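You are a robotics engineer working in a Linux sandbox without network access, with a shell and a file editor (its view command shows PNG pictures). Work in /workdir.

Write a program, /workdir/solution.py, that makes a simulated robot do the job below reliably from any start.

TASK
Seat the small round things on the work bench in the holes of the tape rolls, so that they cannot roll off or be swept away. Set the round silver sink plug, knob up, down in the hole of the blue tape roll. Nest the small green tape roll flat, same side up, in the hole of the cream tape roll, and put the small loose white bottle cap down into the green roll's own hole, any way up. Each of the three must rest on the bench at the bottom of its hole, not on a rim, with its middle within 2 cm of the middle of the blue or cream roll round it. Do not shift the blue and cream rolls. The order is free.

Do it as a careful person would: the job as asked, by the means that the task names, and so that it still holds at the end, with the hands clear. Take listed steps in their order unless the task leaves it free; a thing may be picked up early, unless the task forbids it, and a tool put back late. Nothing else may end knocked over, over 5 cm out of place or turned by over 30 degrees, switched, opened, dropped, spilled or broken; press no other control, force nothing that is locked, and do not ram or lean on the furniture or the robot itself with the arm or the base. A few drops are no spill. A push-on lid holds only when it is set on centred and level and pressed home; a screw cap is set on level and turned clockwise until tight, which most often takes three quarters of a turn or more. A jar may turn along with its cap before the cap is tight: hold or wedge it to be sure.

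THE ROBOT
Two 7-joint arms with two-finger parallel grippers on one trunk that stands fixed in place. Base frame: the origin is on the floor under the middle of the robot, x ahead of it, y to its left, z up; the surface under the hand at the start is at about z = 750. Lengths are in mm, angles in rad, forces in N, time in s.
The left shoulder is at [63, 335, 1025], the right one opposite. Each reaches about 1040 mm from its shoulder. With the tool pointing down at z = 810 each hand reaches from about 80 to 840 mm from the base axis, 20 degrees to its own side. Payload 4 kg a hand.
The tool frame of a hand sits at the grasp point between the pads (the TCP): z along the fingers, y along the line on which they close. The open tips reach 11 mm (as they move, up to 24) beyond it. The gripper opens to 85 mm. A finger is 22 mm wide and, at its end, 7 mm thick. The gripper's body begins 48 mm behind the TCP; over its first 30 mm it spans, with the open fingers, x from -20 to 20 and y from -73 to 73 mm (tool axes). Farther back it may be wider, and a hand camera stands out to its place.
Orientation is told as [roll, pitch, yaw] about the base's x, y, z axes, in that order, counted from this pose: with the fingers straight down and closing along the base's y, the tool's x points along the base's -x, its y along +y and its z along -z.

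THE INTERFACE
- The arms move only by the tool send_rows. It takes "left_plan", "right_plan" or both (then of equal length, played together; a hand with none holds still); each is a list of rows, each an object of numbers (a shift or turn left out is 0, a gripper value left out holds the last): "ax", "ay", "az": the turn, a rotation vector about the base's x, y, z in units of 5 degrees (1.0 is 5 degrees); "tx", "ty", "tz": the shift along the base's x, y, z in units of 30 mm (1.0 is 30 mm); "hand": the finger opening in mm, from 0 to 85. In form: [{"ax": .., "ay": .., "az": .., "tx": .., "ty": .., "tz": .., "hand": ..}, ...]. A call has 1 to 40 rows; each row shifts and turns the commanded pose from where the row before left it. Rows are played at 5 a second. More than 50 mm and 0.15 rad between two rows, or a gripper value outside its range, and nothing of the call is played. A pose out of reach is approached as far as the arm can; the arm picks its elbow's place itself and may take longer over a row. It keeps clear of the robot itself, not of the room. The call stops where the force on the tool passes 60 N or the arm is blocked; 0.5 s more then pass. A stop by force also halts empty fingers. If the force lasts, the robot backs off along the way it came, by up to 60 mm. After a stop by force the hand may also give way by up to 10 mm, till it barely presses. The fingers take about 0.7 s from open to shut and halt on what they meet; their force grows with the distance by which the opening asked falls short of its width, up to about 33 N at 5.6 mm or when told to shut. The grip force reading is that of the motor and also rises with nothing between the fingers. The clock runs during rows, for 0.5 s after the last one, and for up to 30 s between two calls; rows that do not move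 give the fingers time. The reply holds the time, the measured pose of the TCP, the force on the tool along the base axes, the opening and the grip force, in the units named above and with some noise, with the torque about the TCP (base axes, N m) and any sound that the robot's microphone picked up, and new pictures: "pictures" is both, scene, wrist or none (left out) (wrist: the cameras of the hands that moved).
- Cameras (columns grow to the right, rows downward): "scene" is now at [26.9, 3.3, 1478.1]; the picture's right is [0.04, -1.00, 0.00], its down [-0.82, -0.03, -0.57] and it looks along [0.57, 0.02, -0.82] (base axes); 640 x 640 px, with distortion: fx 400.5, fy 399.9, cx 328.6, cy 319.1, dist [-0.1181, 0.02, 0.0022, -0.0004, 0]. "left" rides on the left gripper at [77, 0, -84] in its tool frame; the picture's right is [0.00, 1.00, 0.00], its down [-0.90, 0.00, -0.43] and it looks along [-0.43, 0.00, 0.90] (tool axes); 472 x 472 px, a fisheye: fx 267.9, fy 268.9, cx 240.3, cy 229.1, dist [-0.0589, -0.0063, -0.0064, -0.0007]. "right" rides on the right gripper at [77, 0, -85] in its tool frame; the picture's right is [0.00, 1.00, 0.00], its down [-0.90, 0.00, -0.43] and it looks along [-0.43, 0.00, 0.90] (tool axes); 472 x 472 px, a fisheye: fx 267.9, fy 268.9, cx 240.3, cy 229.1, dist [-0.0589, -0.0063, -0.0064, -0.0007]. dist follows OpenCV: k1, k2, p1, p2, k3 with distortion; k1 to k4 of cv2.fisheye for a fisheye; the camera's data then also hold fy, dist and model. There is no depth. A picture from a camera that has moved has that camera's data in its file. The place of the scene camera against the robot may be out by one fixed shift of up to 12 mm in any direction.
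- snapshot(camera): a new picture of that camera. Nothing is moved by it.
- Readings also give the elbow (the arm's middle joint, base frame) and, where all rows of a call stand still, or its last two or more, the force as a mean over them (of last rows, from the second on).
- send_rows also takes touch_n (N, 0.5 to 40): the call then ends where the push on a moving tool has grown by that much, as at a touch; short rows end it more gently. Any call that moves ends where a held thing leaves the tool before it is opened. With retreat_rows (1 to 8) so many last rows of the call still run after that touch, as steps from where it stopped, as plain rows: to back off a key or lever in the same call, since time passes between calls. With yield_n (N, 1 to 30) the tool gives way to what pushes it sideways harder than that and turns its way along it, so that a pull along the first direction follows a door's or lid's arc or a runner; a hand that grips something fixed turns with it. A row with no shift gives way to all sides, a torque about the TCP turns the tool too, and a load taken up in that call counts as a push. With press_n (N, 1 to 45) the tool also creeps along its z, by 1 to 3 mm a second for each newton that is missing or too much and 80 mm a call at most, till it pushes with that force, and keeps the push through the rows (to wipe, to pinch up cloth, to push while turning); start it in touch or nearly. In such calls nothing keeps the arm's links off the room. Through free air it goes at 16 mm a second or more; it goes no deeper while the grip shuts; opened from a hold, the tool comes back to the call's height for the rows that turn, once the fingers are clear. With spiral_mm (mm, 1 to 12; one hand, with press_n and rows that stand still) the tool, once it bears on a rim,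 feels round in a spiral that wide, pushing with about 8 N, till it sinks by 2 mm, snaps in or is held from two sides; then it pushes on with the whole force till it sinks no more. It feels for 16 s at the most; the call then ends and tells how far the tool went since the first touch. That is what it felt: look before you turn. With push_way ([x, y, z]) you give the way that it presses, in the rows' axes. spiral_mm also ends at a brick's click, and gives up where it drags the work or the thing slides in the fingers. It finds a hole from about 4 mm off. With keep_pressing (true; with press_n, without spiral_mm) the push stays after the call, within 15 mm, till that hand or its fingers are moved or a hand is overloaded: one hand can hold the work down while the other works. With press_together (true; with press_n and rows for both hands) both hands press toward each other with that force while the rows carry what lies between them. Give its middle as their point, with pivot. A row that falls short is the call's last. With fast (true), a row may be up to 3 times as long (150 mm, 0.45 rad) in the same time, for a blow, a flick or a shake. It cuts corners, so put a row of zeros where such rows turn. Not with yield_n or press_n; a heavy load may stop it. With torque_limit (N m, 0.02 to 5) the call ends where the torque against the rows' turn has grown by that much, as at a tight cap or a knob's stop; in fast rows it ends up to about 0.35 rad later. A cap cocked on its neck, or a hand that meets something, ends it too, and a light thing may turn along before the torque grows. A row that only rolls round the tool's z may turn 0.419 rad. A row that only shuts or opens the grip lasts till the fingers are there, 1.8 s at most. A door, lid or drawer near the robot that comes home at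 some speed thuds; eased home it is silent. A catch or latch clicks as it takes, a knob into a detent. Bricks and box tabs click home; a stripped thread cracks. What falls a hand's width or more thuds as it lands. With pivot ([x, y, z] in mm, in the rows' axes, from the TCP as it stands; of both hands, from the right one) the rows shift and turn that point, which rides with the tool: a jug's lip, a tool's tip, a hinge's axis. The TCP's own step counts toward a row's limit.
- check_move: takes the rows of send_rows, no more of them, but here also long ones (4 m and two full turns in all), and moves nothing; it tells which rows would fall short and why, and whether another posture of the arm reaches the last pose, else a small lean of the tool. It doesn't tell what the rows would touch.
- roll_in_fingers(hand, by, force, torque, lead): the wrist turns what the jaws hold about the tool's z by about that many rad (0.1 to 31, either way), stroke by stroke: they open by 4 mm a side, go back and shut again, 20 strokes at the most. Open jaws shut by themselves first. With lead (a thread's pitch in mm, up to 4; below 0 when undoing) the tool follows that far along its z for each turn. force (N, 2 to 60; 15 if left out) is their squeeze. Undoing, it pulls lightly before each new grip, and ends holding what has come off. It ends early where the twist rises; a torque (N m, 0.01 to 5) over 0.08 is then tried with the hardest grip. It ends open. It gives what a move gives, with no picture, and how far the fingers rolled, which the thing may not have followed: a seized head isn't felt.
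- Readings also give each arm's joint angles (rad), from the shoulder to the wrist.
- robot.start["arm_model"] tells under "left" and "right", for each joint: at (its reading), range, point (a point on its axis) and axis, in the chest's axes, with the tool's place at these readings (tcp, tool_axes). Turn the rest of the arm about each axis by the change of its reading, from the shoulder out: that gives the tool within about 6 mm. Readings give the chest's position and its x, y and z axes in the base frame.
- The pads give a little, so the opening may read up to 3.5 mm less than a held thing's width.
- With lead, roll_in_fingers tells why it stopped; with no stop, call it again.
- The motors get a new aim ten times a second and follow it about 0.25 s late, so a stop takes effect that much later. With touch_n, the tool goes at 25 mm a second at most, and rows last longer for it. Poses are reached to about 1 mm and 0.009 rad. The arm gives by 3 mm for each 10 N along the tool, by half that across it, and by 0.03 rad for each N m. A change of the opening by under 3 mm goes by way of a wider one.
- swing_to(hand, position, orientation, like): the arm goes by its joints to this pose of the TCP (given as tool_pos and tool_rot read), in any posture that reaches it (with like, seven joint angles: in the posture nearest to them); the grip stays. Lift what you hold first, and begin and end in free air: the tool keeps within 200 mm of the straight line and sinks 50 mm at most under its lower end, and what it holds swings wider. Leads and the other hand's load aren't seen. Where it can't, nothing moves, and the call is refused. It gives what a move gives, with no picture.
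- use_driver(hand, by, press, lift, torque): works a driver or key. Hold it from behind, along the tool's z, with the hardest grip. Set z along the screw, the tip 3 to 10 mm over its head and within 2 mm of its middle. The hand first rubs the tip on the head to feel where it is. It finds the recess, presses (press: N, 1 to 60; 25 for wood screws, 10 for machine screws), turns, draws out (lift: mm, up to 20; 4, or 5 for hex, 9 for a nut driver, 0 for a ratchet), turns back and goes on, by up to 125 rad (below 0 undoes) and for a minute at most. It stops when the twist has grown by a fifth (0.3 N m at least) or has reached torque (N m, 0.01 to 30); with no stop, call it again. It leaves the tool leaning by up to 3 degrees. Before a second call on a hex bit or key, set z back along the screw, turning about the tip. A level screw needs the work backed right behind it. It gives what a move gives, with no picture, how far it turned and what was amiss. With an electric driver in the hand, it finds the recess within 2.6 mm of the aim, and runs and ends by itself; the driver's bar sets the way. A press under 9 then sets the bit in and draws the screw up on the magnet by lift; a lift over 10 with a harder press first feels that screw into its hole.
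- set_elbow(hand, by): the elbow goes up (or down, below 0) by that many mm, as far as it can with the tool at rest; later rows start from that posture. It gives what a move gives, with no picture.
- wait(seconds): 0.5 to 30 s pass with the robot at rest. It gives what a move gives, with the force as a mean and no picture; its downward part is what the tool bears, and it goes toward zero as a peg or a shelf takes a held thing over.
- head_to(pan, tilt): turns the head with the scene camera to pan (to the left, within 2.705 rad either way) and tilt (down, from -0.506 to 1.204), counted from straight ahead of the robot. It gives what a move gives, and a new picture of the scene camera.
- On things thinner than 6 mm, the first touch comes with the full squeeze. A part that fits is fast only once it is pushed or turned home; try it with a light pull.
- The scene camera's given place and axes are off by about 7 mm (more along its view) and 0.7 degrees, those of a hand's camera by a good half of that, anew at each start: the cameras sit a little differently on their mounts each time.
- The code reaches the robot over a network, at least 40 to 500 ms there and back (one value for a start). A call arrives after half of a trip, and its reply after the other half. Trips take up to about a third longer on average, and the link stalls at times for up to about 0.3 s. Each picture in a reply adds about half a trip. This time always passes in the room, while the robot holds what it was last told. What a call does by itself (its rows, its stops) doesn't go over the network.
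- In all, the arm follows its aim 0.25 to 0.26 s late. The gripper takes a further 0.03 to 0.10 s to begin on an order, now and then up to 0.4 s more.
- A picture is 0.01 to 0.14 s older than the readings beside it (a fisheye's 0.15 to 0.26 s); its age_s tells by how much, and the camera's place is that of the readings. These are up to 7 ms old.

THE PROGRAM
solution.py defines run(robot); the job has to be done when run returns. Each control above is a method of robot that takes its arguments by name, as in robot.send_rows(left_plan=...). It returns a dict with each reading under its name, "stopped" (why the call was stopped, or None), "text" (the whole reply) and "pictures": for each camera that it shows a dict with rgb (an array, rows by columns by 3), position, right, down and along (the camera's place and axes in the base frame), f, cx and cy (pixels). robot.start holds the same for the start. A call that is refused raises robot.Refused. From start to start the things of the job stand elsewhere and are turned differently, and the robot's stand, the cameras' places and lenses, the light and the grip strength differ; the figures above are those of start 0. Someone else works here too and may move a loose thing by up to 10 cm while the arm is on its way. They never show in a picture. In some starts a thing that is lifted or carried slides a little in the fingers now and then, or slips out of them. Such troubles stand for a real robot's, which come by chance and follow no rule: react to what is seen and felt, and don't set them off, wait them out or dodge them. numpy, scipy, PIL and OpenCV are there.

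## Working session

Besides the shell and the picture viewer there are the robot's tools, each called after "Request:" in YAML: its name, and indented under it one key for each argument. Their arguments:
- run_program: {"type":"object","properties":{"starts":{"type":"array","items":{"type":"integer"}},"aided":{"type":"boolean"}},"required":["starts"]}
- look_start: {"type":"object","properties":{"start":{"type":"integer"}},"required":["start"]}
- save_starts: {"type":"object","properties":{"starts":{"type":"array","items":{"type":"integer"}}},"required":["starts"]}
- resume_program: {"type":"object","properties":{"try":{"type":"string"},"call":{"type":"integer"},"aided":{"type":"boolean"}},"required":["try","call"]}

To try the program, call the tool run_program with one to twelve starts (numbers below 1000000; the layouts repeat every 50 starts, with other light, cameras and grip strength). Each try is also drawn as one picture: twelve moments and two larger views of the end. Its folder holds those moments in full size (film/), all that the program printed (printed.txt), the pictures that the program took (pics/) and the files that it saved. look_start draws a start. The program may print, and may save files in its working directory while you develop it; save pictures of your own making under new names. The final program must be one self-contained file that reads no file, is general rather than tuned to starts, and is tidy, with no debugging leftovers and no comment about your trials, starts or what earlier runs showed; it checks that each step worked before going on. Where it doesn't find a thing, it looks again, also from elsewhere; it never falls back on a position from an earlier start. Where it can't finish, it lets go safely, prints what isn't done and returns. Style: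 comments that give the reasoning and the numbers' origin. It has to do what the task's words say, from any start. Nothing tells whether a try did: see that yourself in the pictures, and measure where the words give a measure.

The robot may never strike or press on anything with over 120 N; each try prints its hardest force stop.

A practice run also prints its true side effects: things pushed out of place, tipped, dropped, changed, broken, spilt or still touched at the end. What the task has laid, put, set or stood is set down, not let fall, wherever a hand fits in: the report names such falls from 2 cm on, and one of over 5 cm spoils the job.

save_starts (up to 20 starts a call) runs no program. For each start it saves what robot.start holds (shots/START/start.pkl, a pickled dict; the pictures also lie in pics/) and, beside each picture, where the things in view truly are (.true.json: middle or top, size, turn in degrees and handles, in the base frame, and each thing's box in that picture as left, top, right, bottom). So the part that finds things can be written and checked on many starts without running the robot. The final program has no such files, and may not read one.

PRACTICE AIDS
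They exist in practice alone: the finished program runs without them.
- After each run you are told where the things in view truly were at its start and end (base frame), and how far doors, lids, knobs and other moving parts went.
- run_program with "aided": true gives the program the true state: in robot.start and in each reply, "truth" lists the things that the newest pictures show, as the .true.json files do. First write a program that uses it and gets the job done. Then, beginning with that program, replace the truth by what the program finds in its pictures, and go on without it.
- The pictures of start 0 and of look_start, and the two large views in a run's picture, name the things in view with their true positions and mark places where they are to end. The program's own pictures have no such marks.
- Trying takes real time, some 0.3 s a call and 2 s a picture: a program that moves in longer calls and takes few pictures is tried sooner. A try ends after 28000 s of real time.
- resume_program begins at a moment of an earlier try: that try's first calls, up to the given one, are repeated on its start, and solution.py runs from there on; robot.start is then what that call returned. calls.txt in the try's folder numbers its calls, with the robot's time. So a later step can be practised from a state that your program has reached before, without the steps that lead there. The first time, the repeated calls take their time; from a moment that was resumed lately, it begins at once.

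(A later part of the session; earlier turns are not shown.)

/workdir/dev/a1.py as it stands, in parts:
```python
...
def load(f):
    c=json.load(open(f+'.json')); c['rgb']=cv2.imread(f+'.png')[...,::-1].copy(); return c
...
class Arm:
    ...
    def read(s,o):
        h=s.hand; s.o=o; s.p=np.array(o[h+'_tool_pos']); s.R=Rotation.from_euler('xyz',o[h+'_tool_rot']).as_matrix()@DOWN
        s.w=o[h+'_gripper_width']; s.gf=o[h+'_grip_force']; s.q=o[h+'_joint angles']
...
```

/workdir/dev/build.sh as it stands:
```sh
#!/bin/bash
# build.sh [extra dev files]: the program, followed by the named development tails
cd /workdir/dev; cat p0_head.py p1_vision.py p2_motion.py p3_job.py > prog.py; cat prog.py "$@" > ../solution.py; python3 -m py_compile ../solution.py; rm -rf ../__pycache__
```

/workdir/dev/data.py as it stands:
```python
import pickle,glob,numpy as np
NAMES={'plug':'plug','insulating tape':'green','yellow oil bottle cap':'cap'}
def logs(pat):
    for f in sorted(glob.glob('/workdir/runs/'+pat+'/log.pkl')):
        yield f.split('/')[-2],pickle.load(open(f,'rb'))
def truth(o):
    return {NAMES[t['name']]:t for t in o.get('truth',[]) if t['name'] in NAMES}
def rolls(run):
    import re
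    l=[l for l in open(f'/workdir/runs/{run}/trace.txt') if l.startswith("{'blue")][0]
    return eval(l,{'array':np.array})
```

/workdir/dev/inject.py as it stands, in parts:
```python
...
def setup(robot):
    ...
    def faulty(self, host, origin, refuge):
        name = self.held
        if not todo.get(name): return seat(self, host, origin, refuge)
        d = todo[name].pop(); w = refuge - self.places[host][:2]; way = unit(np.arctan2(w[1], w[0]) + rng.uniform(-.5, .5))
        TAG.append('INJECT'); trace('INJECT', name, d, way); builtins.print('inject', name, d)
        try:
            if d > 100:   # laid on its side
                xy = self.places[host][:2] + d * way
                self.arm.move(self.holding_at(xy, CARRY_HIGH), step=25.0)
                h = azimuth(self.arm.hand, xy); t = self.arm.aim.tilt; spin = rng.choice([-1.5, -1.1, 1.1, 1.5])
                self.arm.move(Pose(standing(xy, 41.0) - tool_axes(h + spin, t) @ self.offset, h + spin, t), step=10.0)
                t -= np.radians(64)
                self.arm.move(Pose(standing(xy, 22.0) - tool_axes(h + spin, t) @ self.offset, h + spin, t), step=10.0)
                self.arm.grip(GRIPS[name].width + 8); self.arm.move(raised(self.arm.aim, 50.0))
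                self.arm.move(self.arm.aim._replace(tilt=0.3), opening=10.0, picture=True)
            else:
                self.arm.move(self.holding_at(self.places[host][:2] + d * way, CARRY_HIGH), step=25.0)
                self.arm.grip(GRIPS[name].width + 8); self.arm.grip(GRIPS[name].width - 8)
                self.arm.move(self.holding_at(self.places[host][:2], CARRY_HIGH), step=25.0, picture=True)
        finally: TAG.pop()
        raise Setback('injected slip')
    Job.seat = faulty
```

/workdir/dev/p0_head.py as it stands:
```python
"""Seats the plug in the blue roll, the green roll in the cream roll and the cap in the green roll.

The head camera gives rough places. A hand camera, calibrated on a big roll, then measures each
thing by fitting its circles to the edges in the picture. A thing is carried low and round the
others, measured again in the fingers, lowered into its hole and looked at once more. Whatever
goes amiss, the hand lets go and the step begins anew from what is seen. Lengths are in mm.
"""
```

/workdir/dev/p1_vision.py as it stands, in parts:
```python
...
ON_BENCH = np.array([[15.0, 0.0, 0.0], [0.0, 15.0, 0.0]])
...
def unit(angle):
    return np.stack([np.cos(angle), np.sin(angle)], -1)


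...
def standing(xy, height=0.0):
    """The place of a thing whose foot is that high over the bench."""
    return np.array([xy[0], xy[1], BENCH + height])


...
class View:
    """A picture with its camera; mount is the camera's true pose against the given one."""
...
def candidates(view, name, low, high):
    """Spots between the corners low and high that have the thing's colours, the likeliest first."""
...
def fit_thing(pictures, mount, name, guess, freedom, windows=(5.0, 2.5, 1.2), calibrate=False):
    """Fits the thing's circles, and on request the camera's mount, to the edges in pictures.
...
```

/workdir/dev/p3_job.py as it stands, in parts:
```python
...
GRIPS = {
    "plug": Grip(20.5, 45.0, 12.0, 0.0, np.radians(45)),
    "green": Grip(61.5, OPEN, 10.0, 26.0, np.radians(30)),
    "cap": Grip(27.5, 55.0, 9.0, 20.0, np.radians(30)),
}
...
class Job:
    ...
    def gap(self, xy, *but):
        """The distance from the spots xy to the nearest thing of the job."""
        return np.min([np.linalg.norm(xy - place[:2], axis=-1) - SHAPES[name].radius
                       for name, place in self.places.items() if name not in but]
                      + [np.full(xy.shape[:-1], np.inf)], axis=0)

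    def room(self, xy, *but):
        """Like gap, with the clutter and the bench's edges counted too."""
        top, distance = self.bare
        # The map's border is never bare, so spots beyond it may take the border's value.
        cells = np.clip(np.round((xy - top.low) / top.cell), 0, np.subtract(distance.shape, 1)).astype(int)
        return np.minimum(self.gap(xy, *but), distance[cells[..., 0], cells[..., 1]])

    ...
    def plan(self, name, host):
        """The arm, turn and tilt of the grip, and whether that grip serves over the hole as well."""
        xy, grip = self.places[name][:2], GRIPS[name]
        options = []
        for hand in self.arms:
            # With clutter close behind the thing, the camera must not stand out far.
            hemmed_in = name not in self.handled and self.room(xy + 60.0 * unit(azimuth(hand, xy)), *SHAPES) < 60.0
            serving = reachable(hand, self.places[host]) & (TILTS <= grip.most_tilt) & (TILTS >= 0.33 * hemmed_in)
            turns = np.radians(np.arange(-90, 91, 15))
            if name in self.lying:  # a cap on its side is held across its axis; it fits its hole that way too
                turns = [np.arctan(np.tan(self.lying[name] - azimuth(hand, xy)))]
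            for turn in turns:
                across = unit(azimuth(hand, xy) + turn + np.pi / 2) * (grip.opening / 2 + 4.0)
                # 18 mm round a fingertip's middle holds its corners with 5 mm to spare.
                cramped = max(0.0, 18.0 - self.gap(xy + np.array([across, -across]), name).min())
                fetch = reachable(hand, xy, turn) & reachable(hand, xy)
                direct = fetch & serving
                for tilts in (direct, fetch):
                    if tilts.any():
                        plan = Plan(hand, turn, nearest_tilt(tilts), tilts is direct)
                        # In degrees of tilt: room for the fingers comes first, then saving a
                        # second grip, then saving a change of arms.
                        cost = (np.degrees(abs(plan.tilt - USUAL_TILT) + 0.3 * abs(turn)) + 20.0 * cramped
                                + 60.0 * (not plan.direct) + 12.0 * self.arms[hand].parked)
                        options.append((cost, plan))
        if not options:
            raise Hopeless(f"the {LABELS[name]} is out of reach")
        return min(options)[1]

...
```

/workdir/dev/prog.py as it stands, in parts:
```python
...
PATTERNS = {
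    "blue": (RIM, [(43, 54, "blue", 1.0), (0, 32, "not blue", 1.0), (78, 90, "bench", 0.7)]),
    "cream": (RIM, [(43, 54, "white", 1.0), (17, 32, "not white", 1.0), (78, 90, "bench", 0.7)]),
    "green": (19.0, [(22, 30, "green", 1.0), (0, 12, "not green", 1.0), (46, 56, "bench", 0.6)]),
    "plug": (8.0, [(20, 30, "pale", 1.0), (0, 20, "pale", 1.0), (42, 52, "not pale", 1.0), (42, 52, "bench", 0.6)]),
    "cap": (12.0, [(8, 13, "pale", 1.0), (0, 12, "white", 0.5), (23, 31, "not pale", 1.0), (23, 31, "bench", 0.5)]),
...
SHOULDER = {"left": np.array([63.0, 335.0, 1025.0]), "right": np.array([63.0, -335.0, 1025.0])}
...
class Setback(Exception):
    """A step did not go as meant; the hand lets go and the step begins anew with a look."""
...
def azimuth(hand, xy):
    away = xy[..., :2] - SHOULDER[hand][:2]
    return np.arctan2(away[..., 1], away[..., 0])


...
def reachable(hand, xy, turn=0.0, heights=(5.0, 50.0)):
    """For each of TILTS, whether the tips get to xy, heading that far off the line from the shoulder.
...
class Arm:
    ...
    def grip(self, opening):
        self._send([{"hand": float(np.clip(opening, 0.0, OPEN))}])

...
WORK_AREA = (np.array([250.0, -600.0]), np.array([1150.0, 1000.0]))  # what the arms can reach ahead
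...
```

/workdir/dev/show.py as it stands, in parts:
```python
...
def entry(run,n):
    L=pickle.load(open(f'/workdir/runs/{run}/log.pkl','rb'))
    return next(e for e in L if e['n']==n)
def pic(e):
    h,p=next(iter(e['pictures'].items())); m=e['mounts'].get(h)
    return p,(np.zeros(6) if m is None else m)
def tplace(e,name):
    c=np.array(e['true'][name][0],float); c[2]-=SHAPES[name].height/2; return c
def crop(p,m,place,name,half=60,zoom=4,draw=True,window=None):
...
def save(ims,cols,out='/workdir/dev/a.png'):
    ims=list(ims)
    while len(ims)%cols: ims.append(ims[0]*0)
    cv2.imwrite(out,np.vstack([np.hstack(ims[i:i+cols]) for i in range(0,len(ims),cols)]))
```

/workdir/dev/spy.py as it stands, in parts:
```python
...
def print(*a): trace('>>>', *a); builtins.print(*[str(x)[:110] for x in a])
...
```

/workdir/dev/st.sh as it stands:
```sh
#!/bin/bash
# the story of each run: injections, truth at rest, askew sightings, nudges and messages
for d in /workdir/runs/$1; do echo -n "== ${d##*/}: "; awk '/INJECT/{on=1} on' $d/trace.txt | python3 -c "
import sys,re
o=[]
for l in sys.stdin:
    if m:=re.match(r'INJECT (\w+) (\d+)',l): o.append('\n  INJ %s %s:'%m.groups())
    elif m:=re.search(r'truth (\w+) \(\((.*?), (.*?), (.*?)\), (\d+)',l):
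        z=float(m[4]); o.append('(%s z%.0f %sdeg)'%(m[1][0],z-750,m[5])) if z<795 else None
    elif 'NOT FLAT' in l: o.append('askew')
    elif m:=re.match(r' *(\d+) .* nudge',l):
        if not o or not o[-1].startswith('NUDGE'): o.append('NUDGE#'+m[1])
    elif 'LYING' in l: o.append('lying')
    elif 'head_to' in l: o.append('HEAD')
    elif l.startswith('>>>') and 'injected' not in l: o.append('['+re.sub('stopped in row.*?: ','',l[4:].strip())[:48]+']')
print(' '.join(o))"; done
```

```bash
cd /workdir/dev && awk '/INJECT cap/{on=1} on' ../runs/013_start13/trace.txt | sed -e 's/ q \[[^]]*\]//' | cut -c1-170 | head -60; awk '/INJECT cap/{on=1} on' ../runs/013_start14/trace.txt | head -8 | cut -c1-200
```

```text
INJECT cap 46 [-0.1 -1. ]
 62  156.3 l INJECT     n2  [764.9  18.9 827.5] w 27.2 32.6  
 63  157.6 l INJECT     n1  [766.1  19.  828.7] w 35.4 0.0  
 64  158.7 l INJECT     n1  [766.2  19.  828.8] w 19.2 0.0  
 65  160.4 l INJECT     n5  [771.2  63.6 828.1] w 19.2 0.1  
          truth cap ((762.0, 7.0, 764.0), 90)
>>> cap: injected slip; looking again
 66  161.7 l clear_hand n1  [771.2  63.6 828.1] w 38.9 0.0  
 67  163.2 l look       n4  [734.   77.1 825.5] w 85.2 0.0  
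    look green 60.0 cream [0.5 0.2] green [ 0.6 -0.   0.5] cap(LYING) [ 0.2 -1.9 -5. ]
 68  166.2 l look       n5  [723.6  22.4 825.3] w 85.2 0.0  
    look cap 60.0 cream [0.5 0.2] green [ 0.6 -0.   0.5] cap(LYING) [-0.  -1.4 -5. ]
    plan ('cap', 'green') right 55 25 True
 69  174.3 l            n26 [ 176.4  749.7 1080.7] w 85.2 0.1  
 70  179.2 r pick       n21 [760.9  -0.3 819.1] w 55.3 0.0  
 71  181.6 r pick       n8  [759.8   0.7 785.4] w 55.3 0.0  
 72  182.5 r pick       n1  [761.8   2.3 785.5] w 55.3 0.0  
 73  183.4 r pick       n1  [761.8   2.  784.6] w 55.3 0.0  
 74  185.3 r pick       n1  [761.7   1.8 784.8] w 27.7 32.7  
    route [762.    5.6] [767.8  34.3] [773.6  63. ]
 75  188.4 r carry      n12 [758.2   4.3 799.8] w 27.7 32.5  
          truth green ((773.0, 71.0, 759.0), 0)
          truth cap ((765.0, 7.0, 779.0), 90)
      fit cap sup 0.31 moved [-0.6  0.5  0. ] err [-3.7 -0.6 -5. ] 90
 76  191.1 r carry      n9  [769.8  61.3 825.7] w 27.7 31.9  
          truth cap ((776.0, 65.0, 805.0), 90)
      fit green sup 0.19 moved [-0.2  7.2  0. ] err [ 0.4 -0.8  0.5] 0
 77  192.9 r take_back  n4  [758.8   2.9 831.2] w 27.7 32.1  
>>> cap: the roll has moved; looking again
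 78  195.8 r clear_hand n13 [758.6   4.3 795.8] w 27.7 32.7 stopped in row 11 (right hand): the force on the tool changed by as much as 
 79  196.9 r clear_hand n1  [758.7   4.3 796. ] w 40.0 0.2  
 80  198.2 r clear_hand n3  [758.6   2.6 835. ] w 40.0 0.0  
 81  199.9 r look       n5  [735.3  40.8 824. ] w 85.0 0.1  
          truth green ((774.0, 72.0, 759.0), 0)
          truth cap ((770.0, 3.0, 764.0), 90)
    look green 60.0 cream [1.1 0.8] green [0.1 0.8 0.5] cap(LYING) [-0.7  2.5 -5. ]
 82  203.0 r look       n5  [729.9 -14.8 825.4] w 85.0 0.0  
    look cap 60.0 cream [1.1 0.8] green [0.1 0.8 0.5] cap(LYING) [ 0.7  0.8 -5. ]
    plan ('cap', 'green') right 13 25 True
 83  206.2 r pick       n5  [767.5  -0.1 821.4] w 55.2 0.1  
 84  208.8 r pick       n8  [767.2   1.2 792.9] w 55.2 0.2 stopped in row 8 (right hand): the force on the tool changed by as much as  
>>> cap: the fingers met something on their way down; looking again
 85  210.1 r clear_hand n3  [766.4   1.9 833.3] w 55.2 0.1  
 86  211.8 r look       n5  [734.8  50.3 825.1] w 85.4 0.0  
          truth green ((774.0, 73.0, 759.0), 0)
    look green 60.0 cream [ 0.1 -1.2] green [0.9 0.8 0.5] cap(LYING) [-0.7  2.9 -5. ]
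 87  214.9 r look       n5  [730.4 -13.2 824.4] w 85.4 0.0  
    look cap 60.0 cream [ 0.1 -1.2] green [0.9 0.8 0.5] cap(LYING) [ 0.8  1.3 -5. ]
    plan ('cap', 'green') right 13 25 True
 88  218.1 r pick       n5  [768.1   1.9 820.2] w 55.3 0.0  
 89  220.6 r pick       n8  [767.7   2.  792.7] w 55.3 0.0 stopped in row 8 (right hand): the force on the tool changed by as much as  
>>> cap: the fingers met something on their way down; looking again
 90  221.9 r clear_hand n3  [767.7   1.2 834. ] w 55.3 0.1  
 91  223.6 r look       n5  [737.   50.4 825.5] w 85.2 0.1  
          truth green ((775.0, 74.0, 759.0), 0)
    look green 60.0 cream [-0.9 -1.2] green [0.4 0.4 0.5]
 92  226.9 r look       n5  [731.6 -14.4 826.9] w 85.2 0.0  
    look cap 60.0 cream [-0.9 -1.2] green [0.4 0.4 0.5] cap(LYING) [ 1.4  1.9 -5. ]
    plan ('cap', 'green') right 13 25 True
 93  229.6 r pick       n5  [768.7   3.4 822. ] w 55.2 0.2  
INJECT cap 130 [ 0.8 -0.6]
 47  111.8 l INJECT     n6  [717.7 -66.1 824.9] w 27.0 35.0 q [ 0.6  1.   0.1  1.  -0.1  0.7  0.1]  
 48  114.4 l INJECT     n9  [722.8 -65.6 825.2] w 27.0 34.9 q [ 0.3  1.4 -0.4  0.2 -0.1  1.4  1.3]  
 49  115.6 l INJECT     n9  [720.8 -67.2 822. ] w 27.0 35.1 q [ 0.4  1.4 -0.3  0.  -0.   1.5  1.2]  
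>>> cap: the arm fell short of its aim; looking again
 50  118.4 l clear_hand n10 [719.6 -68.2 786.8] w 27.0 34.6 q [ 0.4  1.4 -0.3  0.2 -0.   1.4  1.2] stopped in row 10 (left hand): the force on the tool changed by as much as  
 51  119.4 l clear_hand n1  [719.5 -68.2 786.5] w 40.3 0.0 q [ 0.4  1.4 -0.3  0.2 -0.   1.4  1.2]  
 52  120.7 l clear_hand n4  [719.9 -67.6 834.7] w 40.3 0.0 q [ 0.4  1.4 -0.3  0.  -0.   1.6  1.2]  
```

```bash
cd /workdir/dev && python3 - <<'E'
s=open('p3_job.py').read()
old=s[s.index("                across = unit(azimuth(hand, xy) + turn + np.pi / 2)"):s.index("                fetch = reachable(hand, xy, turn)")]
new='''                swept = xy + fingers @ unit(azimuth(hand, xy) + turn + np.array([0.0, np.pi / 2]))
                cramped = max(0.0, 5.0 - self.gap(swept, name).min())
'''
s=s.replace(old,new)
s=s.replace('''        xy, grip = self.places[name][:2], GRIPS[name]
        options = []
''','''        xy, grip = self.places[name][:2], GRIPS[name]
        # The outline (ahead, aside) that the tilted 22 by 7 mm fingers sweep below the rims as they close.
        fingers = np.array([(ahead, side * aside) for ahead in (-12.0, 2.0, 16.0) for side in (-1, 1)
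                            for aside in (grip.width / 2, grip.opening / 2 + 8.0)])
        options = []
''')
open('p3_job.py','w').write(s)
s=open('inject.py').read()
s=s.replace("                xy = self.places[host][:2] + d * way\n","""                sp = self.bare[0].xy[::3, ::3].reshape(-1, 2); dd = np.linalg.norm(sp - SHOULDER[self.arm.hand][:2], axis=1)
                xy = sp[(abs(dd - 520) + 20 * np.maximum(0, 70 - self.room(sp, name))).argmin()]
""").replace("[-1.5, -1.1, 1.1, 1.5]","[-1.4, -1.0, -0.6, 0.6, 1.0, 1.4]").replace("        raise Setback('injected slip')","        self.places[name] = standing(xy if d > 100 else self.places[host]); self.held = None\n        raise Setback('injected slip')")
open('inject.py','w').write(s)
E
cat > cfg.py <<'E'
SEED = 4; COUNT = {}
DROPS = {'cap': [130]}
E
./build.sh spy.py inject.py cfg.py
```

```text
(no output)
```

Request:
run_program:
  starts: [7,15,17,2]
  aided: true

```text
start 7: the program ran to its end; ended at 173 s after 71 calls; force stops 0; side effects: none; picture: runs/014_start7/film.png
truly, at the start (base frame, mm): plug middle [885.0, 305.0, 763.0], turned 68.0 degrees; work bench top [1063.0, 32.0, 750.0], turned -135.0 degrees; insulating tape middle [740.0, 85.0, 759.0], turned 60.0 degrees; yellow oil bottle cap middle [785.0, -21.0, 759.0], turned -135.0 degrees; masking tape middle [605.0, -237.0, 762.0], turned -135.0 degrees; masking tape middle [523.0, -25.0, 762.0], turned -135.0 degrees; grey buffing cloth middle [752.0, -404.0, 759.0]; yellow polishing cloth middle [871.0, -259.0, 754.0]; orange applicator sponge middle [898.0, -179.0, 762.0]
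truly, at the end (base frame, mm): plug middle [605.0, -237.0, 763.0], turned 23.0 degrees; work bench top [1063.0, 32.0, 750.0], turned -135.0 degrees; insulating tape middle [524.0, -23.0, 759.0], turned 36.0 degrees; yellow oil bottle cap middle [525.0, -23.0, 759.0], turned -167.0 degrees; matt black helmet middle [384.0, -705.0, 764.0], turned -45.0 degrees; yellow glue pack middle [840.0, -476.0, 881.0], turned -133.0 degrees; white glaze bottle cap middle [851.0, -558.0, 883.0], turned -135.0 degrees
truly, parts that move: black and yellow helmet visor turns from 0 (shut) to 75 (open) degrees: -0 at the start, -0 to -0 on the way, -0 at the end; grey helmet visor turns from 0 (shut) to 75 (open) degrees: -0 at the start, -0 to -0 on the way, -0 at the end; white helmet visor turns from 0 (shut) to 75 (open) degrees: -0 at the start, -0 to -0 on the way, -0 at the end
inject cap 130
cap: injected slip; looking again
Done: the plug, the green roll and the cap are seen seated.

start 15: the program ran to its end; ended at 250 s after 86 calls; force stops 0; side effects: none; picture: runs/014_start15/film.png
truly, at the start (base frame, mm): plug middle [900.0, 111.0, 763.0], turned 151.0 degrees; work bench top [1027.0, -3.0, 750.0], turned -135.0 degrees; insulating tape middle [751.0, 64.0, 759.0], turned -21.0 degrees; yellow oil bottle cap middle [750.0, -56.0, 759.0], turned -135.0 degrees; masking tape middle [650.0, -261.0, 762.0], turned -135.0 degrees; masking tape middle [462.0, -60.0, 762.0], turned -135.0 degrees; grey buffing cloth middle [717.0, -439.0, 759.0]; yellow polishing cloth middle [836.0, -294.0, 754.0]; yellow glue pack middle [805.0, -511.0, 881.0], turned -133.0 degrees; orange applicator sponge middle [863.0, -215.0, 762.0]
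truly, at the end (base frame, mm): plug middle [650.0, -261.0, 763.0], turned 114.0 degrees; work bench top [1027.0, -3.0, 750.0], turned -135.0 degrees; insulating tape middle [461.0, -61.0, 759.0], turned -45.0 degrees; yellow oil bottle cap middle [592.0, 61.0, 759.0], turned -33.0 degrees; matt black helmet middle [349.0, -740.0, 764.0], turned -45.0 degrees; yellow glue pack middle [805.0, -511.0, 881.0], turned -133.0 degrees; white glaze bottle cap middle [816.0, -594.0, 883.0], turned -135.0 degrees; grey buffing cloth middle [717.0, -439.0, 759.0]; yellow oil bottle middle [789.0, -566.0, 821.0], turned -135.0 degrees; brown compound tub lid middle [839.0, -538.0, 860.0], turned -135.0 degrees
truly, parts that move: white helmet visor turns from 0 (shut) to 75 (open) degrees: -0 at the start, -0 to -0 on the way, -0 at the end; grey helmet visor turns from 0 (shut) to 75 (open) degrees: -0 at the start, -0 to -0 on the way, -0 at the end
plug: it is no longer where it was seen; looking again
plug: it has slid in the fingers; looking again
inject cap 130
cap: injected slip; looking again
Not done: the cap into the green roll, because the cap is not to be seen.

start 17: the program ran to its end; ended at 214 s after 74 calls; force stops 0; side effects: none; picture: runs/014_start17/film.png
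truly, at the start (base frame, mm): plug middle [677.0, 781.0, 763.0], turned -98.0 degrees; work bench top [729.0, 724.0, 750.0], turned -90.0 degrees; insulating tape middle [457.0, 696.0, 759.0], turned 49.0 degrees; yellow oil bottle cap middle [570.0, 490.0, 759.0], turned -90.0 degrees; masking tape middle [429.0, 568.0, 762.0], turned -90.0 degrees; masking tape middle [608.0, 201.0, 762.0], turned -90.0 degrees
truly, at the end (base frame, mm): plug middle [717.0, 863.0, 763.0], turned -102.0 degrees; work bench top [729.0, 724.0, 750.0], turned -90.0 degrees; insulating tape middle [432.0, 566.0, 759.0], turned 44.0 degrees; yellow oil bottle cap middle [432.0, 566.0, 759.0], turned -112.0 degrees; masking tape middle [429.0, 568.0, 762.0], turned -90.0 degrees
truly, parts that move: black and yellow helmet visor turns from 0 (shut) to 75 (open) degrees: -0 at the start, -0 to -0 on the way, -0 at the end; grey helmet visor turns from 0 (shut) to 75 (open) degrees: -0 at the start, -0 to -0 on the way, -0 at the end; white helmet visor turns from 0 (shut) to 75 (open) degrees: -0 at the start, -0 to -0 on the way, -0 at the end; red helmet visor turns from 0 (shut) to 75 (open) degrees: 39.6 at the start, 39.6 to 39.6 on the way, 39.6 at the end; matt black helmet visor turns from 0 (shut) to 75 (open) degrees: -0 at the start, -0 to -0 on the way, -0 at the end
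inject cap 130
cap: injected slip; looking again
Not done: the plug into the blue roll, because the plug is not to be seen.

start 2: the program ran to its end; ended at 206 s after 85 calls; force stops 0; side effects: none; picture: runs/014_start2/film.png
truly, at the start (base frame, mm): plug middle [924.0, 196.0, 763.0], turned -17.0 degrees; work bench top [1063.0, 32.0, 750.0], turned -135.0 degrees; insulating tape middle [772.0, 112.0, 759.0], turned -64.0 degrees; yellow oil bottle cap middle [785.0, -21.0, 759.0], turned -135.0 degrees; masking tape middle [501.0, -95.0, 762.0], turned -135.0 degrees; masking tape middle [595.0, -191.0, 762.0], turned -135.0 degrees; grey buffing cloth middle [752.0, -404.0, 759.0]; yellow polishing cloth middle [871.0, -259.0, 754.0]
truly, at the end (base frame, mm): plug middle [596.0, -191.0, 763.0], turned -53.0 degrees; work bench top [1063.0, 32.0, 750.0], turned -135.0 degrees; insulating tape middle [500.0, -92.0, 759.0], turned -90.0 degrees; yellow oil bottle cap middle [502.0, -92.0, 759.0], turned -91.0 degrees; matt black helmet middle [384.0, -705.0, 764.0], turned -45.0 degrees; yellow glue pack middle [840.0, -476.0, 881.0], turned -133.0 degrees; white glaze bottle cap middle [851.0, -558.0, 883.0], turned -135.0 degrees
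truly, parts that move: black and yellow helmet visor turns from 0 (shut) to 75 (open) degrees: -0 at the start, -0 to -0 on the way, -0 at the end; grey helmet visor turns from 0 (shut) to 75 (open) degrees: -0 at the start, -0 to -0 on the way, -0 at the end; white helmet visor turns from 0 (shut) to 75 (open) degrees: -0 at the start, -0 to -0 on the way, -0 at the end
cap: stopped in row 12 (left hand): the held thing left the tool; the commanded pose is now the measured one; 
inject cap 130
cap: injected slip; looking again
Done: the plug, the green roll and the cap are seen seated.
```

```bash
cd /workdir/dev && ./st.sh '014_*' | cut -c1-400; sed -e 's/ q \[[^]]*\]//' ../runs/014_start17/trace.txt | cut -c1-170 | head -42; awk '/INJECT cap/{on=1} on' ../runs/014_start15/trace.txt | sed -e 's/ q \[[^]]*\]//' | cut -c1-150 | head -40
```

```text
== 014_start15: 
  INJ cap 130: (c z9 180deg) HEAD HEAD HEAD [Not done: the cap into the green roll, because t]
== 014_start17: 
  INJ cap 130: (c z9 180deg) (c z25 180deg) (c z9 180deg) [Not done: the plug into the blue roll, because t]
== 014_start2: 
  INJ cap 130: (c z9 180deg) (c z24 179deg) (c z9 180deg) [Done: the plug, the green roll and the cap are s]
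== 014_start7: 
  INJ cap 130: (c z9 180deg) (c z24 180deg) (c z9 180deg) [Done: the plug, the green roll and the cap are s]
  1    3.8 l head_view  n16 [ 175.7  751.3 1080.7] w 85.2 0.1  
  2   10.9 r head_view  n28 [ 450.7 -519.2 1080. ] w 85.1 0.0  
  3 head_to {'pan': 0.4465, 'tilt': 0.9}
    survey {'blue': (array([622., 194.]), array([14., -7.])), 'cream': (array([436., 564.]), array([ 7., -4.])), 'green': (array([464., 692.]), array([ 7. , -4. ,  0.5]))
    plan ('plug', 'blue') left 0 25 True
  4   17.1 l calibrate  n13 [398.  541.2 923.4] w 85.2 0.0  
  5   20.1 l calibrate  n11 [396.2 595.3 823.3] w 85.2 0.1  
  6   23.0 l calibrate  n11 [396.7 542.  802. ] w 85.2 0.0  
  7   26.0 l calibrate  n11 [437.6 526.9 823.7] w 85.2 0.0  
      fit cream sup 0.98 moved [-4.9 -3.9  0. ] err [0.1 0.1] 
    mount [-0.   5.3  0.6] [-6.4 -7.8 25. ]
  8   30.5 l look       n18 [578.8 206.1 924.5] w 85.2 0.1  
    look blue 160.0 blue [0.3 0.6]
  9   33.8 l look       n6  [564.3 212.6 824.2] w 85.2 0.1  
    look blue 60.0 blue [0.2 0.2]
 10   38.8 l look       n16 [646.5 749.9 925.5] w 85.2 0.1  
    look plug 160.0 plug [-0.2  0.7  0.5]
 11   41.9 l look       n6  [641.1 757.  826.2] w 85.2 0.0  
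          truth plug ((717.0, 863.0, 763.0), 0)
    look plug 60.0 
 12   46.5 l head_view  n14 [ 173.   750.  1082.2] w 85.2 0.1  
 13 head_to {'pan': 0.4465, 'tilt': 0.9}
 14   51.3 l look       n13 [368.7 516.6 923.1] w 85.2 0.1  
    look plug 160.0 cap [-0.2 -2.7  0. ] cream [0.1 0.1] green [ 2.5 -1.4  0.5]
 15   56.0 l look       n14 [750.8 810.8 926.7] w 86.0 0.0  
    look plug 160.0 
 16   60.7 l head_view  n16 [ 175.8  752.1 1081.6] w 85.3 0.1  
 17 head_to {'pan': 0.9465, 'tilt': 0.9}
 18   68.6 l look       n27 [727.2  82.3 926.2] w 85.3 0.1  
    look plug 160.0 
 19   74.5 l look       n20 [764.4 824.8 926.9] w 85.7 0.2  
    look plug 160.0 
 20   79.9 l head_view  n17 [ 174.6  749.9 1080.9] w 85.2 0.0  
 21 head_to {'pan': -0.05349999999999999, 'tilt': 0.9}
 22   88.2 r calibrate  n23 [576.2 170.8 924.4] w 85.1 0.1  
 23   91.2 r calibrate  n11 [565.4 220.4 824.7] w 85.1 0.0  
 24   94.3 r calibrate  n12 [578.9 174.7 805.3] w 85.1 0.0  
 25   97.5 r calibrate  n12 [619.3 163.8 824.2] w 85.1 0.0  
      fit blue sup 0.99 moved [ 1.1 -5.8  0. ] err [-0.7  0.4] 
    mount [3.1 0.  4.2] [-11.5   5.8   2.6]
 26  102.1 r look       n18 [ 504.1 -346.3  923. ] w 85.1 0.1  
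    look plug 160.0 
INJECT cap 130 [1.  0.2]
 63  154.7 l INJECT     n6  [549.6  38.1 823.8] w 27.2 26.3  
 64  156.9 l INJECT     n8  [546.6  35.2 824.6] w 27.2 26.3  
 65  159.5 l INJECT     n9  [576.7  49.  790.2] w 27.2 26.1  
 66  160.5 l INJECT     n1  [576.7  49.  790. ] w 35.1 0.1  
 67  161.4 l INJECT     n2  [576.6  50.7 840.1] w 35.1 0.1  
 68  164.2 l INJECT     n11 [577.   49.1 839.8] w 10.6 0.2  
          truth cap ((592.0, 61.0, 759.0), 180)
>>> cap: injected slip; looking again
 69  167.5 l look       n13 [430.1 -31.9 825.3] w 85.2 0.1  
    look green 60.0 green [-0.2 -0.7  0.5] cream [-0.5 -0.4]
 70  170.3 l look       n6  [510.7  58.8 823.2] w 85.2 0.0  
    look cap 60.0 green [-0.2 -0.7  0.5] cream [-0.5 -0.4]
 71  173.1 l look       n6  [511.8  59.  925.1] w 85.2 0.1  
    look cap 160.0 green [-0.2 -0.7  0.5] cream [-0.5 -0.4] blue [-0.4 -0.3]
 72  179.3 l head_view  n22 [ 176.6  750.9 1080.3] w 85.2 0.0  
 73 head_to {'pan': 0.038000000000000006, 'tilt': 0.9}
 74  186.3 l look       n25 [566.3  94.4 927.7] w 85.2 0.1  
    look cap 160.0 green [-0.2 -0.7  0.5] cream [-0.5 -0.4]
 75  191.4 l look       n15 [ 600.  -415.7  926.9] w 85.2 0.2  
    look cap 160.0 
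 76  200.8 l head_view  n38 [ 177.1  751.  1078.8] w 85.2 0.1  
 77 head_to {'pan': 0.538, 'tilt': 0.9}
 78  208.2 l look       n25 [561.7  96.4 925.9] w 85.2 0.1  
    look cap 160.0 green [-0.2 -0.7  0.5] cream [-0.5 -0.4]
 79  213.2 l look       n15 [ 597.6 -410.5  926.8] w 85.2 0.0  
    look cap 160.0 
 80  222.7 l head_view  n37 [ 178.9  747.4 1079.3] w 85.2 0.0  
 81 head_to {'pan': -0.46199999999999997, 'tilt': 0.9}
 82  230.4 l look       n25 [573.9  86.7 919.3] w 85.2 0.1  
    look cap 160.0 green [-0.2 -0.7  0.5] cream [-0.5 -0.4] blue [-0.4 -0.3]
 83  235.5 l look       n15 [ 607.  -419.3  924.9] w 85.2 0.0  
    look cap 160.0 
 84  238.9 l look       n8  [ 619.6 -230.9  822.7] w 85.2 0.1  
    look blue 60.0 blue [-0.5 -0.3] plug [ 0.4 -0.4  0.5]
 85  242.8 l look       n10 [435.2 -32.2 822.8] w 85.2 0.0  
    look cream 60.0 green [-0.2 -0.7  0.5] cream [-0.5 -0.6]
 86  249.8 l            n25 [ 173.6  747.4 1080.2] w 85.2 0.1  
>>> Not done: the cap into the green roll, because the cap is not to be seen.
cpu 32.412870434 END {'plug': ((650.0, -261.0, 763.0), 0), 'green': ((461.0, -61.0, 759.0), 0), 'cap': ((592.0, 61.0, 759.0), 180)} [array([462., -60.
```

```bash
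cd /workdir/dev && cat > v7.py <<'E'
from show import *
ims=[]
for a in sys.argv[1:]:
    run,n,name=a.split(':'); e=entry(run,int(n)); p,m=pic(e); pl=tplace(e,name); v=View(p,m)
    near=p['position'][:2]; c=candidates(v,name,near-300,near+300)
    f=fit_thing([p],m,name,pl,ON_BENCH); f2=fit_thing([p],m,name,pl,ON_BENCH,(2.,2.,1.2))
    print(a,'cands',np.round(np.linalg.norm(c-pl[:2],axis=1)),'fit',round(f.support,2),np.round(f.place-pl,1),'narrow',round(f2.support,2),np.round(f2.place-pl,1))
    full=cv2.resize(p['rgb'][...,::-1],(360,360)); ims+=[full,crop(p,m,f.place,name,half=45 if name!='plug' else 60,zoom=4 if name!='plug' else 3,window=2.5)]
save(ims,4)
E
python3 v7.py 014_start15:70:cap 014_start15:74:cap 014_start17:11:plug 014_start17:15:plug 014_start17:19:plug 014_start17:10:plug
```

```text
014_start15:70:cap cands [134. 198. 140. 240.] fit 0.88 [-0.5 -0.4  0. ] narrow 0.88 [-0.5 -0.4  0. ]
014_start15:74:cap cands [  1. 134. 235. 289.] fit 0.57 [-0.5 -0.3  0. ] narrow 0.57 [-0.6 -0.2  0. ]
014_start17:11:plug cands [222. 198. 299. 336.] fit 0.03 [ 3.  -2.6  0. ] narrow 0.04 [-0.6 -1.1  0. ]
014_start17:15:plug cands [147. 211. 103. 254.] fit 0.31 [0.2 2.3 0. ] narrow 0.29 [0.2 2.3 0. ]
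014_start17:19:plug cands [115. 139. 188. 153.] fit 0.51 [0.1 2.3 0. ] narrow 0.5 [0.1 2.3 0. ]
014_start17:10:plug cands [  3. 203. 148. 291.] fit 0.94 [-0.2  0.7  0. ] narrow 0.96 [-0.2  0.7  0. ]
```

View /workdir/dev/a.png

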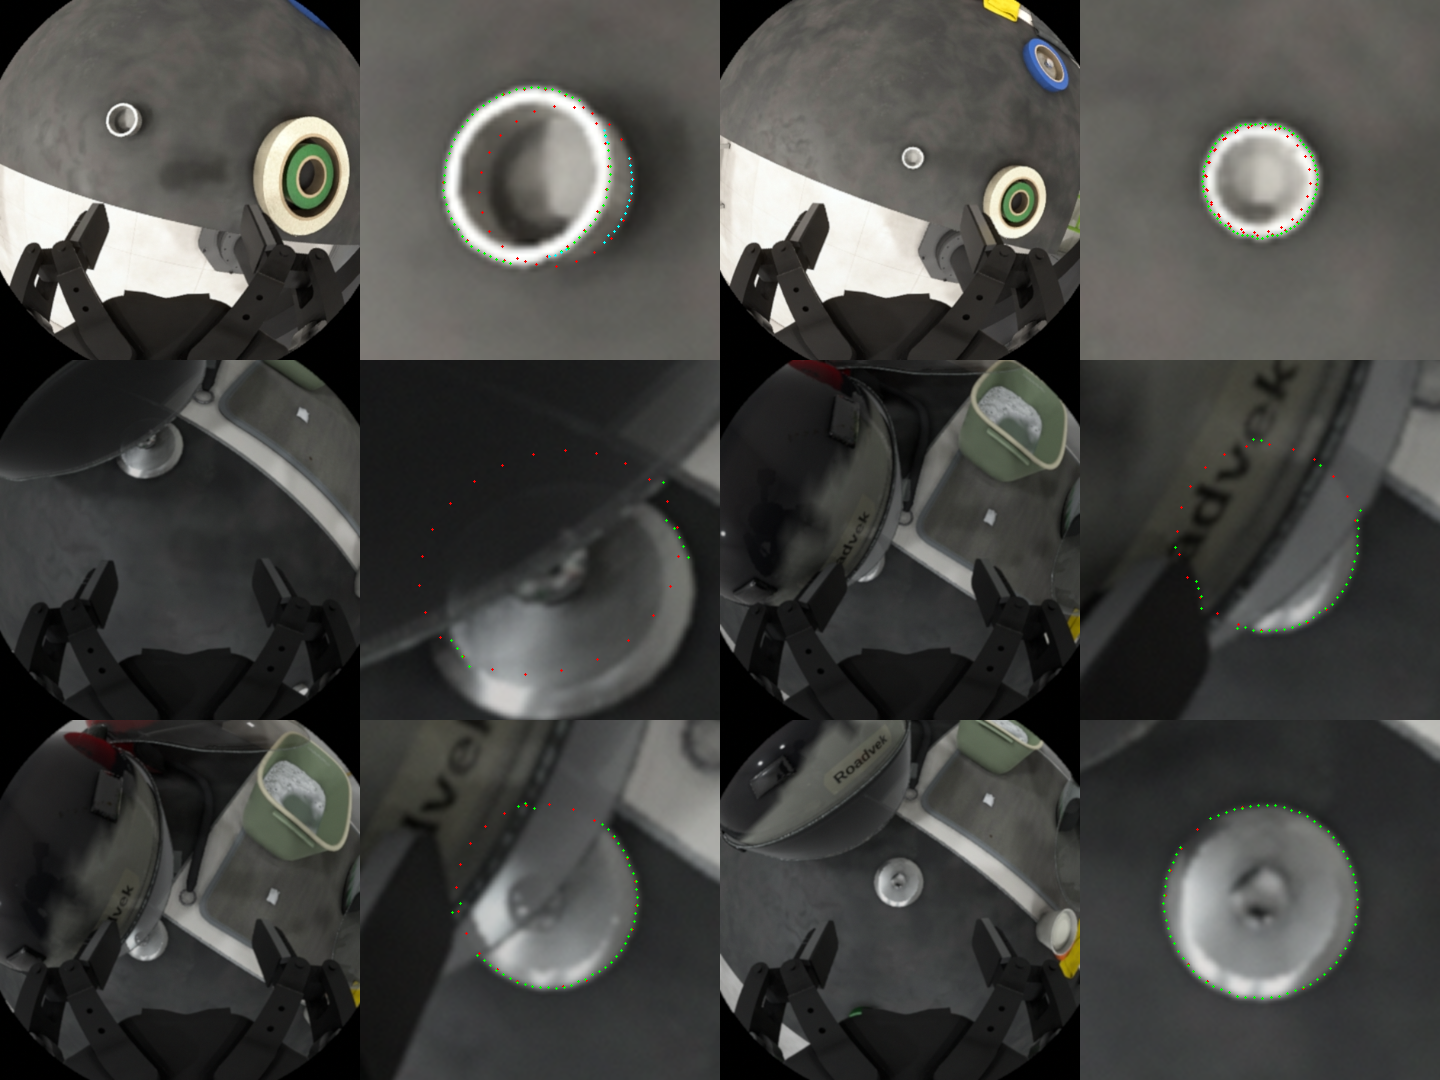

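```bash
cd /workdir/dev && cat t_sup.py; cat t_scene.py | head -40; ls ../shots | tr '\n' ' '; grep -h -B1 -A3 "truth plug" ../runs/010_start17/trace.txt | sed -e 's/ q \[[^]]*\]//' | cut -c1-140 | head -12; for d in ../runs/0{08,10,13,14}_*; do python3 - $d <<'E'
import sys,pickle,numpy as np
L=pickle.load(open(sys.argv[1]+'/log.pkl','rb')); last={}; o=[]
for e in L:
    for k,(c,t) in e['true'].items():
        if k in last and e['tag'] in('look','pick','calibrate') and 25<np.linalg.norm(np.subtract(c,last[k][0]))<110 and last[k][0][2]<765 and c[2]<765 and last[k][0]==last[k][1]: o.append((e['n'],e['tag'],k,tuple(np.subtract(c,last[k][0])[:2].astype(int).tolist())))
        last[k]=(c,last[k][1] if k in last else c)
print(sys.argv[1][8:],o,end='; ')
E
done
```

```text
from show import *
import glob,collections
S=collections.defaultdict(list)
for d in sorted(sum((glob.glob('/workdir/runs/'+g) for g in sys.argv[1:]),[])):
    for e in pickle.load(open(d+'/log.pkl','rb')):
        if e['tag']!='look': continue
        p,m=pic(e)
        for name,(c,t) in e['true'].items():
            if t>1 or c[2]>(763 if name=='plug' else 759) or np.linalg.norm(p['position'][:2]-c[:2])>50: continue
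            inroll=any(np.linalg.norm(r-c[:2])<12 for r in e['rolls'])
            f=fit_thing([p],m,name,standing(c),ON_BENCH)
            S[name,inroll,p['position'][2]>980].append((round(float(f.support),2),d.split('/')[-1].replace('start','')+'#%d'%e['n']))
for k,v in sorted(S.items()): v.sort(); print(k,len(v),v[:4],'med',v[len(v)//2][0])
import sys,pickle; sys.path.insert(0,'dev')
from prog import *
from data import *
np.set_printoptions(precision=0,suppress=True,linewidth=200)
ims=[]
for r,L in logs('00[456]*'):
    if L[0][0]!='scene': continue
    o,p=L[0][2],L[0][3]['scene']; T={k:np.array(v['centre'][:2]) for k,v in truth(o).items()}
    try: R=rolls(r); T['blue'],T['cream']=R['blue'],R['cream']
    except Exception: continue
    j=Job.__new__(Job); j.places={}; j.head_view=lambda: View(p); j.survey()
    print(r,{k:(j.places[k][:2]-T[k]).tolist() if k in j.places else None for k in T})
    top,d=j.bare
    im=np.nan_to_num(View(p).sample(np.insert(top.xy,2,750,axis=-1))).astype(np.uint8)
    im2=cv2.applyColorMap(np.clip(d*2,0,255).astype(np.uint8),cv2.COLORMAP_JET)
    ims.append(np.hstack([im[::-1,::-1,::-1],im2[::-1,::-1]]))
while len(ims)%2: ims.append(ims[0]*0)
cv2.imwrite('dev/a.png',np.vstack([np.hstack(ims[i:i+2]) for i in range(0,len(ims),2)]))
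0 1 10 11 12 13 14 15 16 17 18 19 2 3 4 5 6 7 8 9  17   52.4 l carry      n24 [628.8 326.5 802.1] w 20.6 21.9  
          truth plug ((634.0, 326.0, 778.0), 0)
      fit plug sup 0.71 moved [-0.1  0.5  0.1] lean [0. 0.] err [ 0.1  0.8 -0.6] 0
 18   55.3 l carry      n11 [603.6 203.1 828.9] w 20.6 21.5  
          truth plug ((608.0, 202.0, 804.0), 0)
      fit blue sup 0.6 moved [-0.   0.1  0. ] lean [0. 0.] err [0.3 0.2] 
      fit plug sup 0.65 moved [ 0.1 -0.1 -0.6] lean [0. 0.] err [ 1.   0.3 -0.5] 0
 19   56.5 l seat       n2  [603.7 202.8 819.6] w 20.6 21.8  
--
 24   64.1 l look       n4  [565.5 211.9 824.8] w 85.0 0.0  
          truth plug ((608.0, 201.0, 763.0), 0)
    look blue 60.0 blue [ 0.3 -0. ] plug [0.7 0.1 0.5]
008_start1 []; 008_start11 []; 008_start3 [(10, 'look', 'plug', (-47, -53))]; 008_start8 []; 010_start0 []; 010_start10 []; 010_start12 []; 010_start16 [(11, 'look', 'plug', (47, 70))]; 010_start17 [(26, 'look', 'green', (-79, 47))]; 010_start2 []; 010_start5 [(11, 'look', 'plug', (71, 32))]; 010_start53 []; 013_start1 [(23, 'look', 'green', (-80, 2))]; 013_start13 []; 013_start14 []; 013_start18 [(11, 'look', 'plug', (-27, -65))]; 013_start19 []; 013_start4 [(10, 'look', 'plug', (-8, 99))]; 013_start6 []; 013_start9 [(11, 'look', 'plug', (83, 11))]; 014_start15 [(11, 'look', 'plug', (74, 48))]; 014_start17 [(11, 'look', 'plug', (40, 82))]; 014_start2 []; 014_start7 []; 
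```

```bash
cd /workdir/dev && python3 - <<'E'
from show import *
import json,glob
ims=[]
for run,n in (('014_start17',13),('014_start15',3)):
    e=entry(run,n); p=e['pictures']['scene']; ims.append(p['rgb'][...,::-1])
save(ims,2)
for s in (17,3,15,18,19):
    T={}
    for f in glob.glob(f'/workdir/shots/{s}/**/*.true.json',recursive=True):
        j=json.load(open(f)); j=j if isinstance(j,list) else j.get('things',j)
        for t in j: T[t['name']+str(t.get('centre',t.get('top')))]=t.get('size')
    print(s,[(k,v) for k,v in T.items() if any(w in k for w in('helmet','stand','plug','bench','insul'))])
E
```

```text
17 [('plug[677.0, 781.0, 763.0]', [68.0, 68.0, 27.0]), ('work bench[729.0, 724.0, 750.0]', [1232.0, 848.0]), ('insulating tape[457.0, 696.0, 759.0]', [62.0, 62.0, 19.0])]
3 [('plug[712.0, 718.0, 763.0]', [68.0, 68.0, 27.0]), ('work bench[779.0, 674.0, 750.0]', [1232.0, 848.0]), ('insulating tape[489.0, 601.0, 759.0]', [62.0, 62.0, 19.0]), ('grey helmet visor[788.0, 843.0, 860.0]', None)]
15 [('plug[900.0, 111.0, 763.0]', [68.0, 68.0, 27.0]), ('work bench[1027.0, -3.0, 750.0]', [1232.0, 848.0]), ('insulating tape[751.0, 64.0, 759.0]', [62.0, 62.0, 19.0])]
18 [('plug[964.0, 77.0, 763.0]', [68.0, 68.0, 27.0]), ('work bench[1027.0, -3.0, 750.0]', [1232.0, 848.0]), ('insulating tape[752.0, 291.0, 759.0]', [62.0, 62.0, 19.0])]
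19 [('plug[843.0, -72.0, 763.0]', [68.0, 68.0, 27.0]), ('work bench[1027.0, -3.0, 750.0]', [1232.0, 848.0]), ('insulating tape[938.0, 251.0, 759.0]', [62.0, 62.0, 19.0])]
```

View /workdir/dev/a.png

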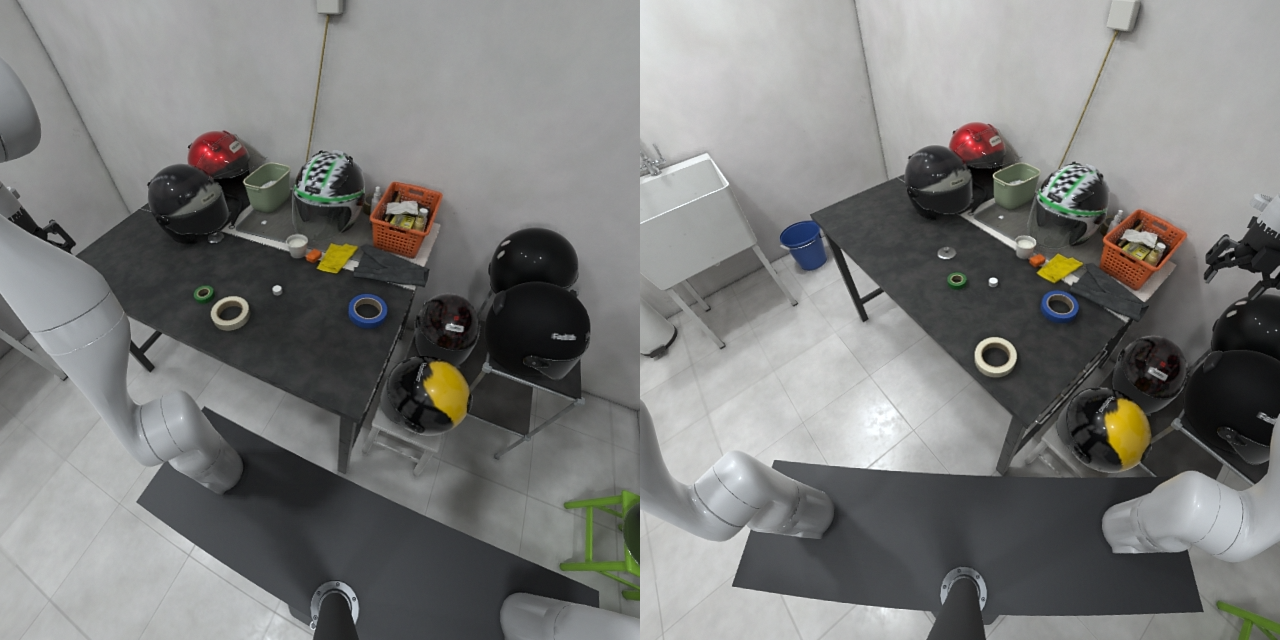

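```bash
cd /workdir/dev && cat > t_cap.py <<'E'
from show import *
import prog,glob,collections
from multiprocessing import Pool
V={'old':PATTERNS['cap'],
 'a':(18.0,[(10,14,'pale',1.0),(0,12,'white',0.5),(23,31,'not pale',1.0),(23,31,'bench',0.5)]),
 'b':(16.0,[(10,14,'white',1.0),(0,12,'white',0.3),(23,31,'not pale',1.0),(23,31,'bench',0.7)]),
 'c':(16.0,[(10,14,'pale',1.0),(0,12,'white',0.3),(21,30,'not pale',1.0),(21,30,'bench',1.0)]),
 'd':(16.0,[(10,14,'pale',1.0),(0,12,'white',0.3),(21,30,'not pale',1.0),(21,30,'bench',1.0),(21,30,'not white',1.0),(21,30,'not white',1.0)]),
}
def work(d):
    out=[]
    for e in pickle.load(open(d+'/log.pkl','rb')):
        if 'cap' not in e['true'] or e['tag'] not in('look','head_view','calibrate'): continue
        c,t=e['true']['cap']
        if c[2]!=759 or any(np.linalg.norm(r-c[:2])<60 for r in e['rolls']): continue
        head='scene' in e['pictures']
        p,m=pic(e); v=View(p,m); near=p['position'][:2]
        if not head and (np.linalg.norm(near-c[:2])>130 or e['tag']!='look'): continue
        for k,pat in V.items():
            prog.PATTERNS['cap']=pat
            s=candidates(v,'cap',*(WORK_AREA if head else (near-300,near+300)))
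            dd=np.linalg.norm(s-c[:2],axis=1); ok=np.flatnonzero(dd<(35 if head else 5))
            out.append(((head,t>90,k),int(ok[0]) if len(ok) else 9))
    return out
S=collections.defaultdict(list)
for o in Pool(4).map(work,sorted(glob.glob('/workdir/runs/008*')+glob.glob('/workdir/runs/01*'))):
    for k,r in o: S[k].append(r)
for k in sorted(S): print(k,sorted(collections.Counter(S[k]).items()))
E
nproc; time python3 t_cap.py
```

```text
2
(False, False, 'a') [(0, 80), (1, 1), (9, 6)]
(False, False, 'b') [(0, 85), (2, 1), (9, 1)]
(False, False, 'c') [(0, 84), (9, 3)]
(False, False, 'd') [(0, 84), (9, 3)]
(False, False, 'old') [(0, 85), (9, 2)]
(False, True, 'a') [(0, 9), (1, 3), (3, 1), (9, 2)]
(False, True, 'b') [(0, 11), (1, 2), (9, 2)]
(False, True, 'c') [(0, 14), (9, 1)]
(False, True, 'd') [(0, 14), (9, 1)]
(False, True, 'old') [(0, 9), (1, 2), (2, 1), (9, 3)]
(True, False, 'a') [(0, 64)]
(True, False, 'b') [(0, 64)]
(True, False, 'c') [(0, 64)]
(True, False, 'd') [(0, 64)]
(True, False, 'old') [(0, 64)]
(True, True, 'a') [(0, 4)]
(True, True, 'b') [(0, 4)]
(True, True, 'c') [(0, 4)]
(True, True, 'd') [(0, 4)]
(True, True, 'old') [(0, 4)]
real	0m57.255s
user	1m41.933s
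sys	0m9.122s
```

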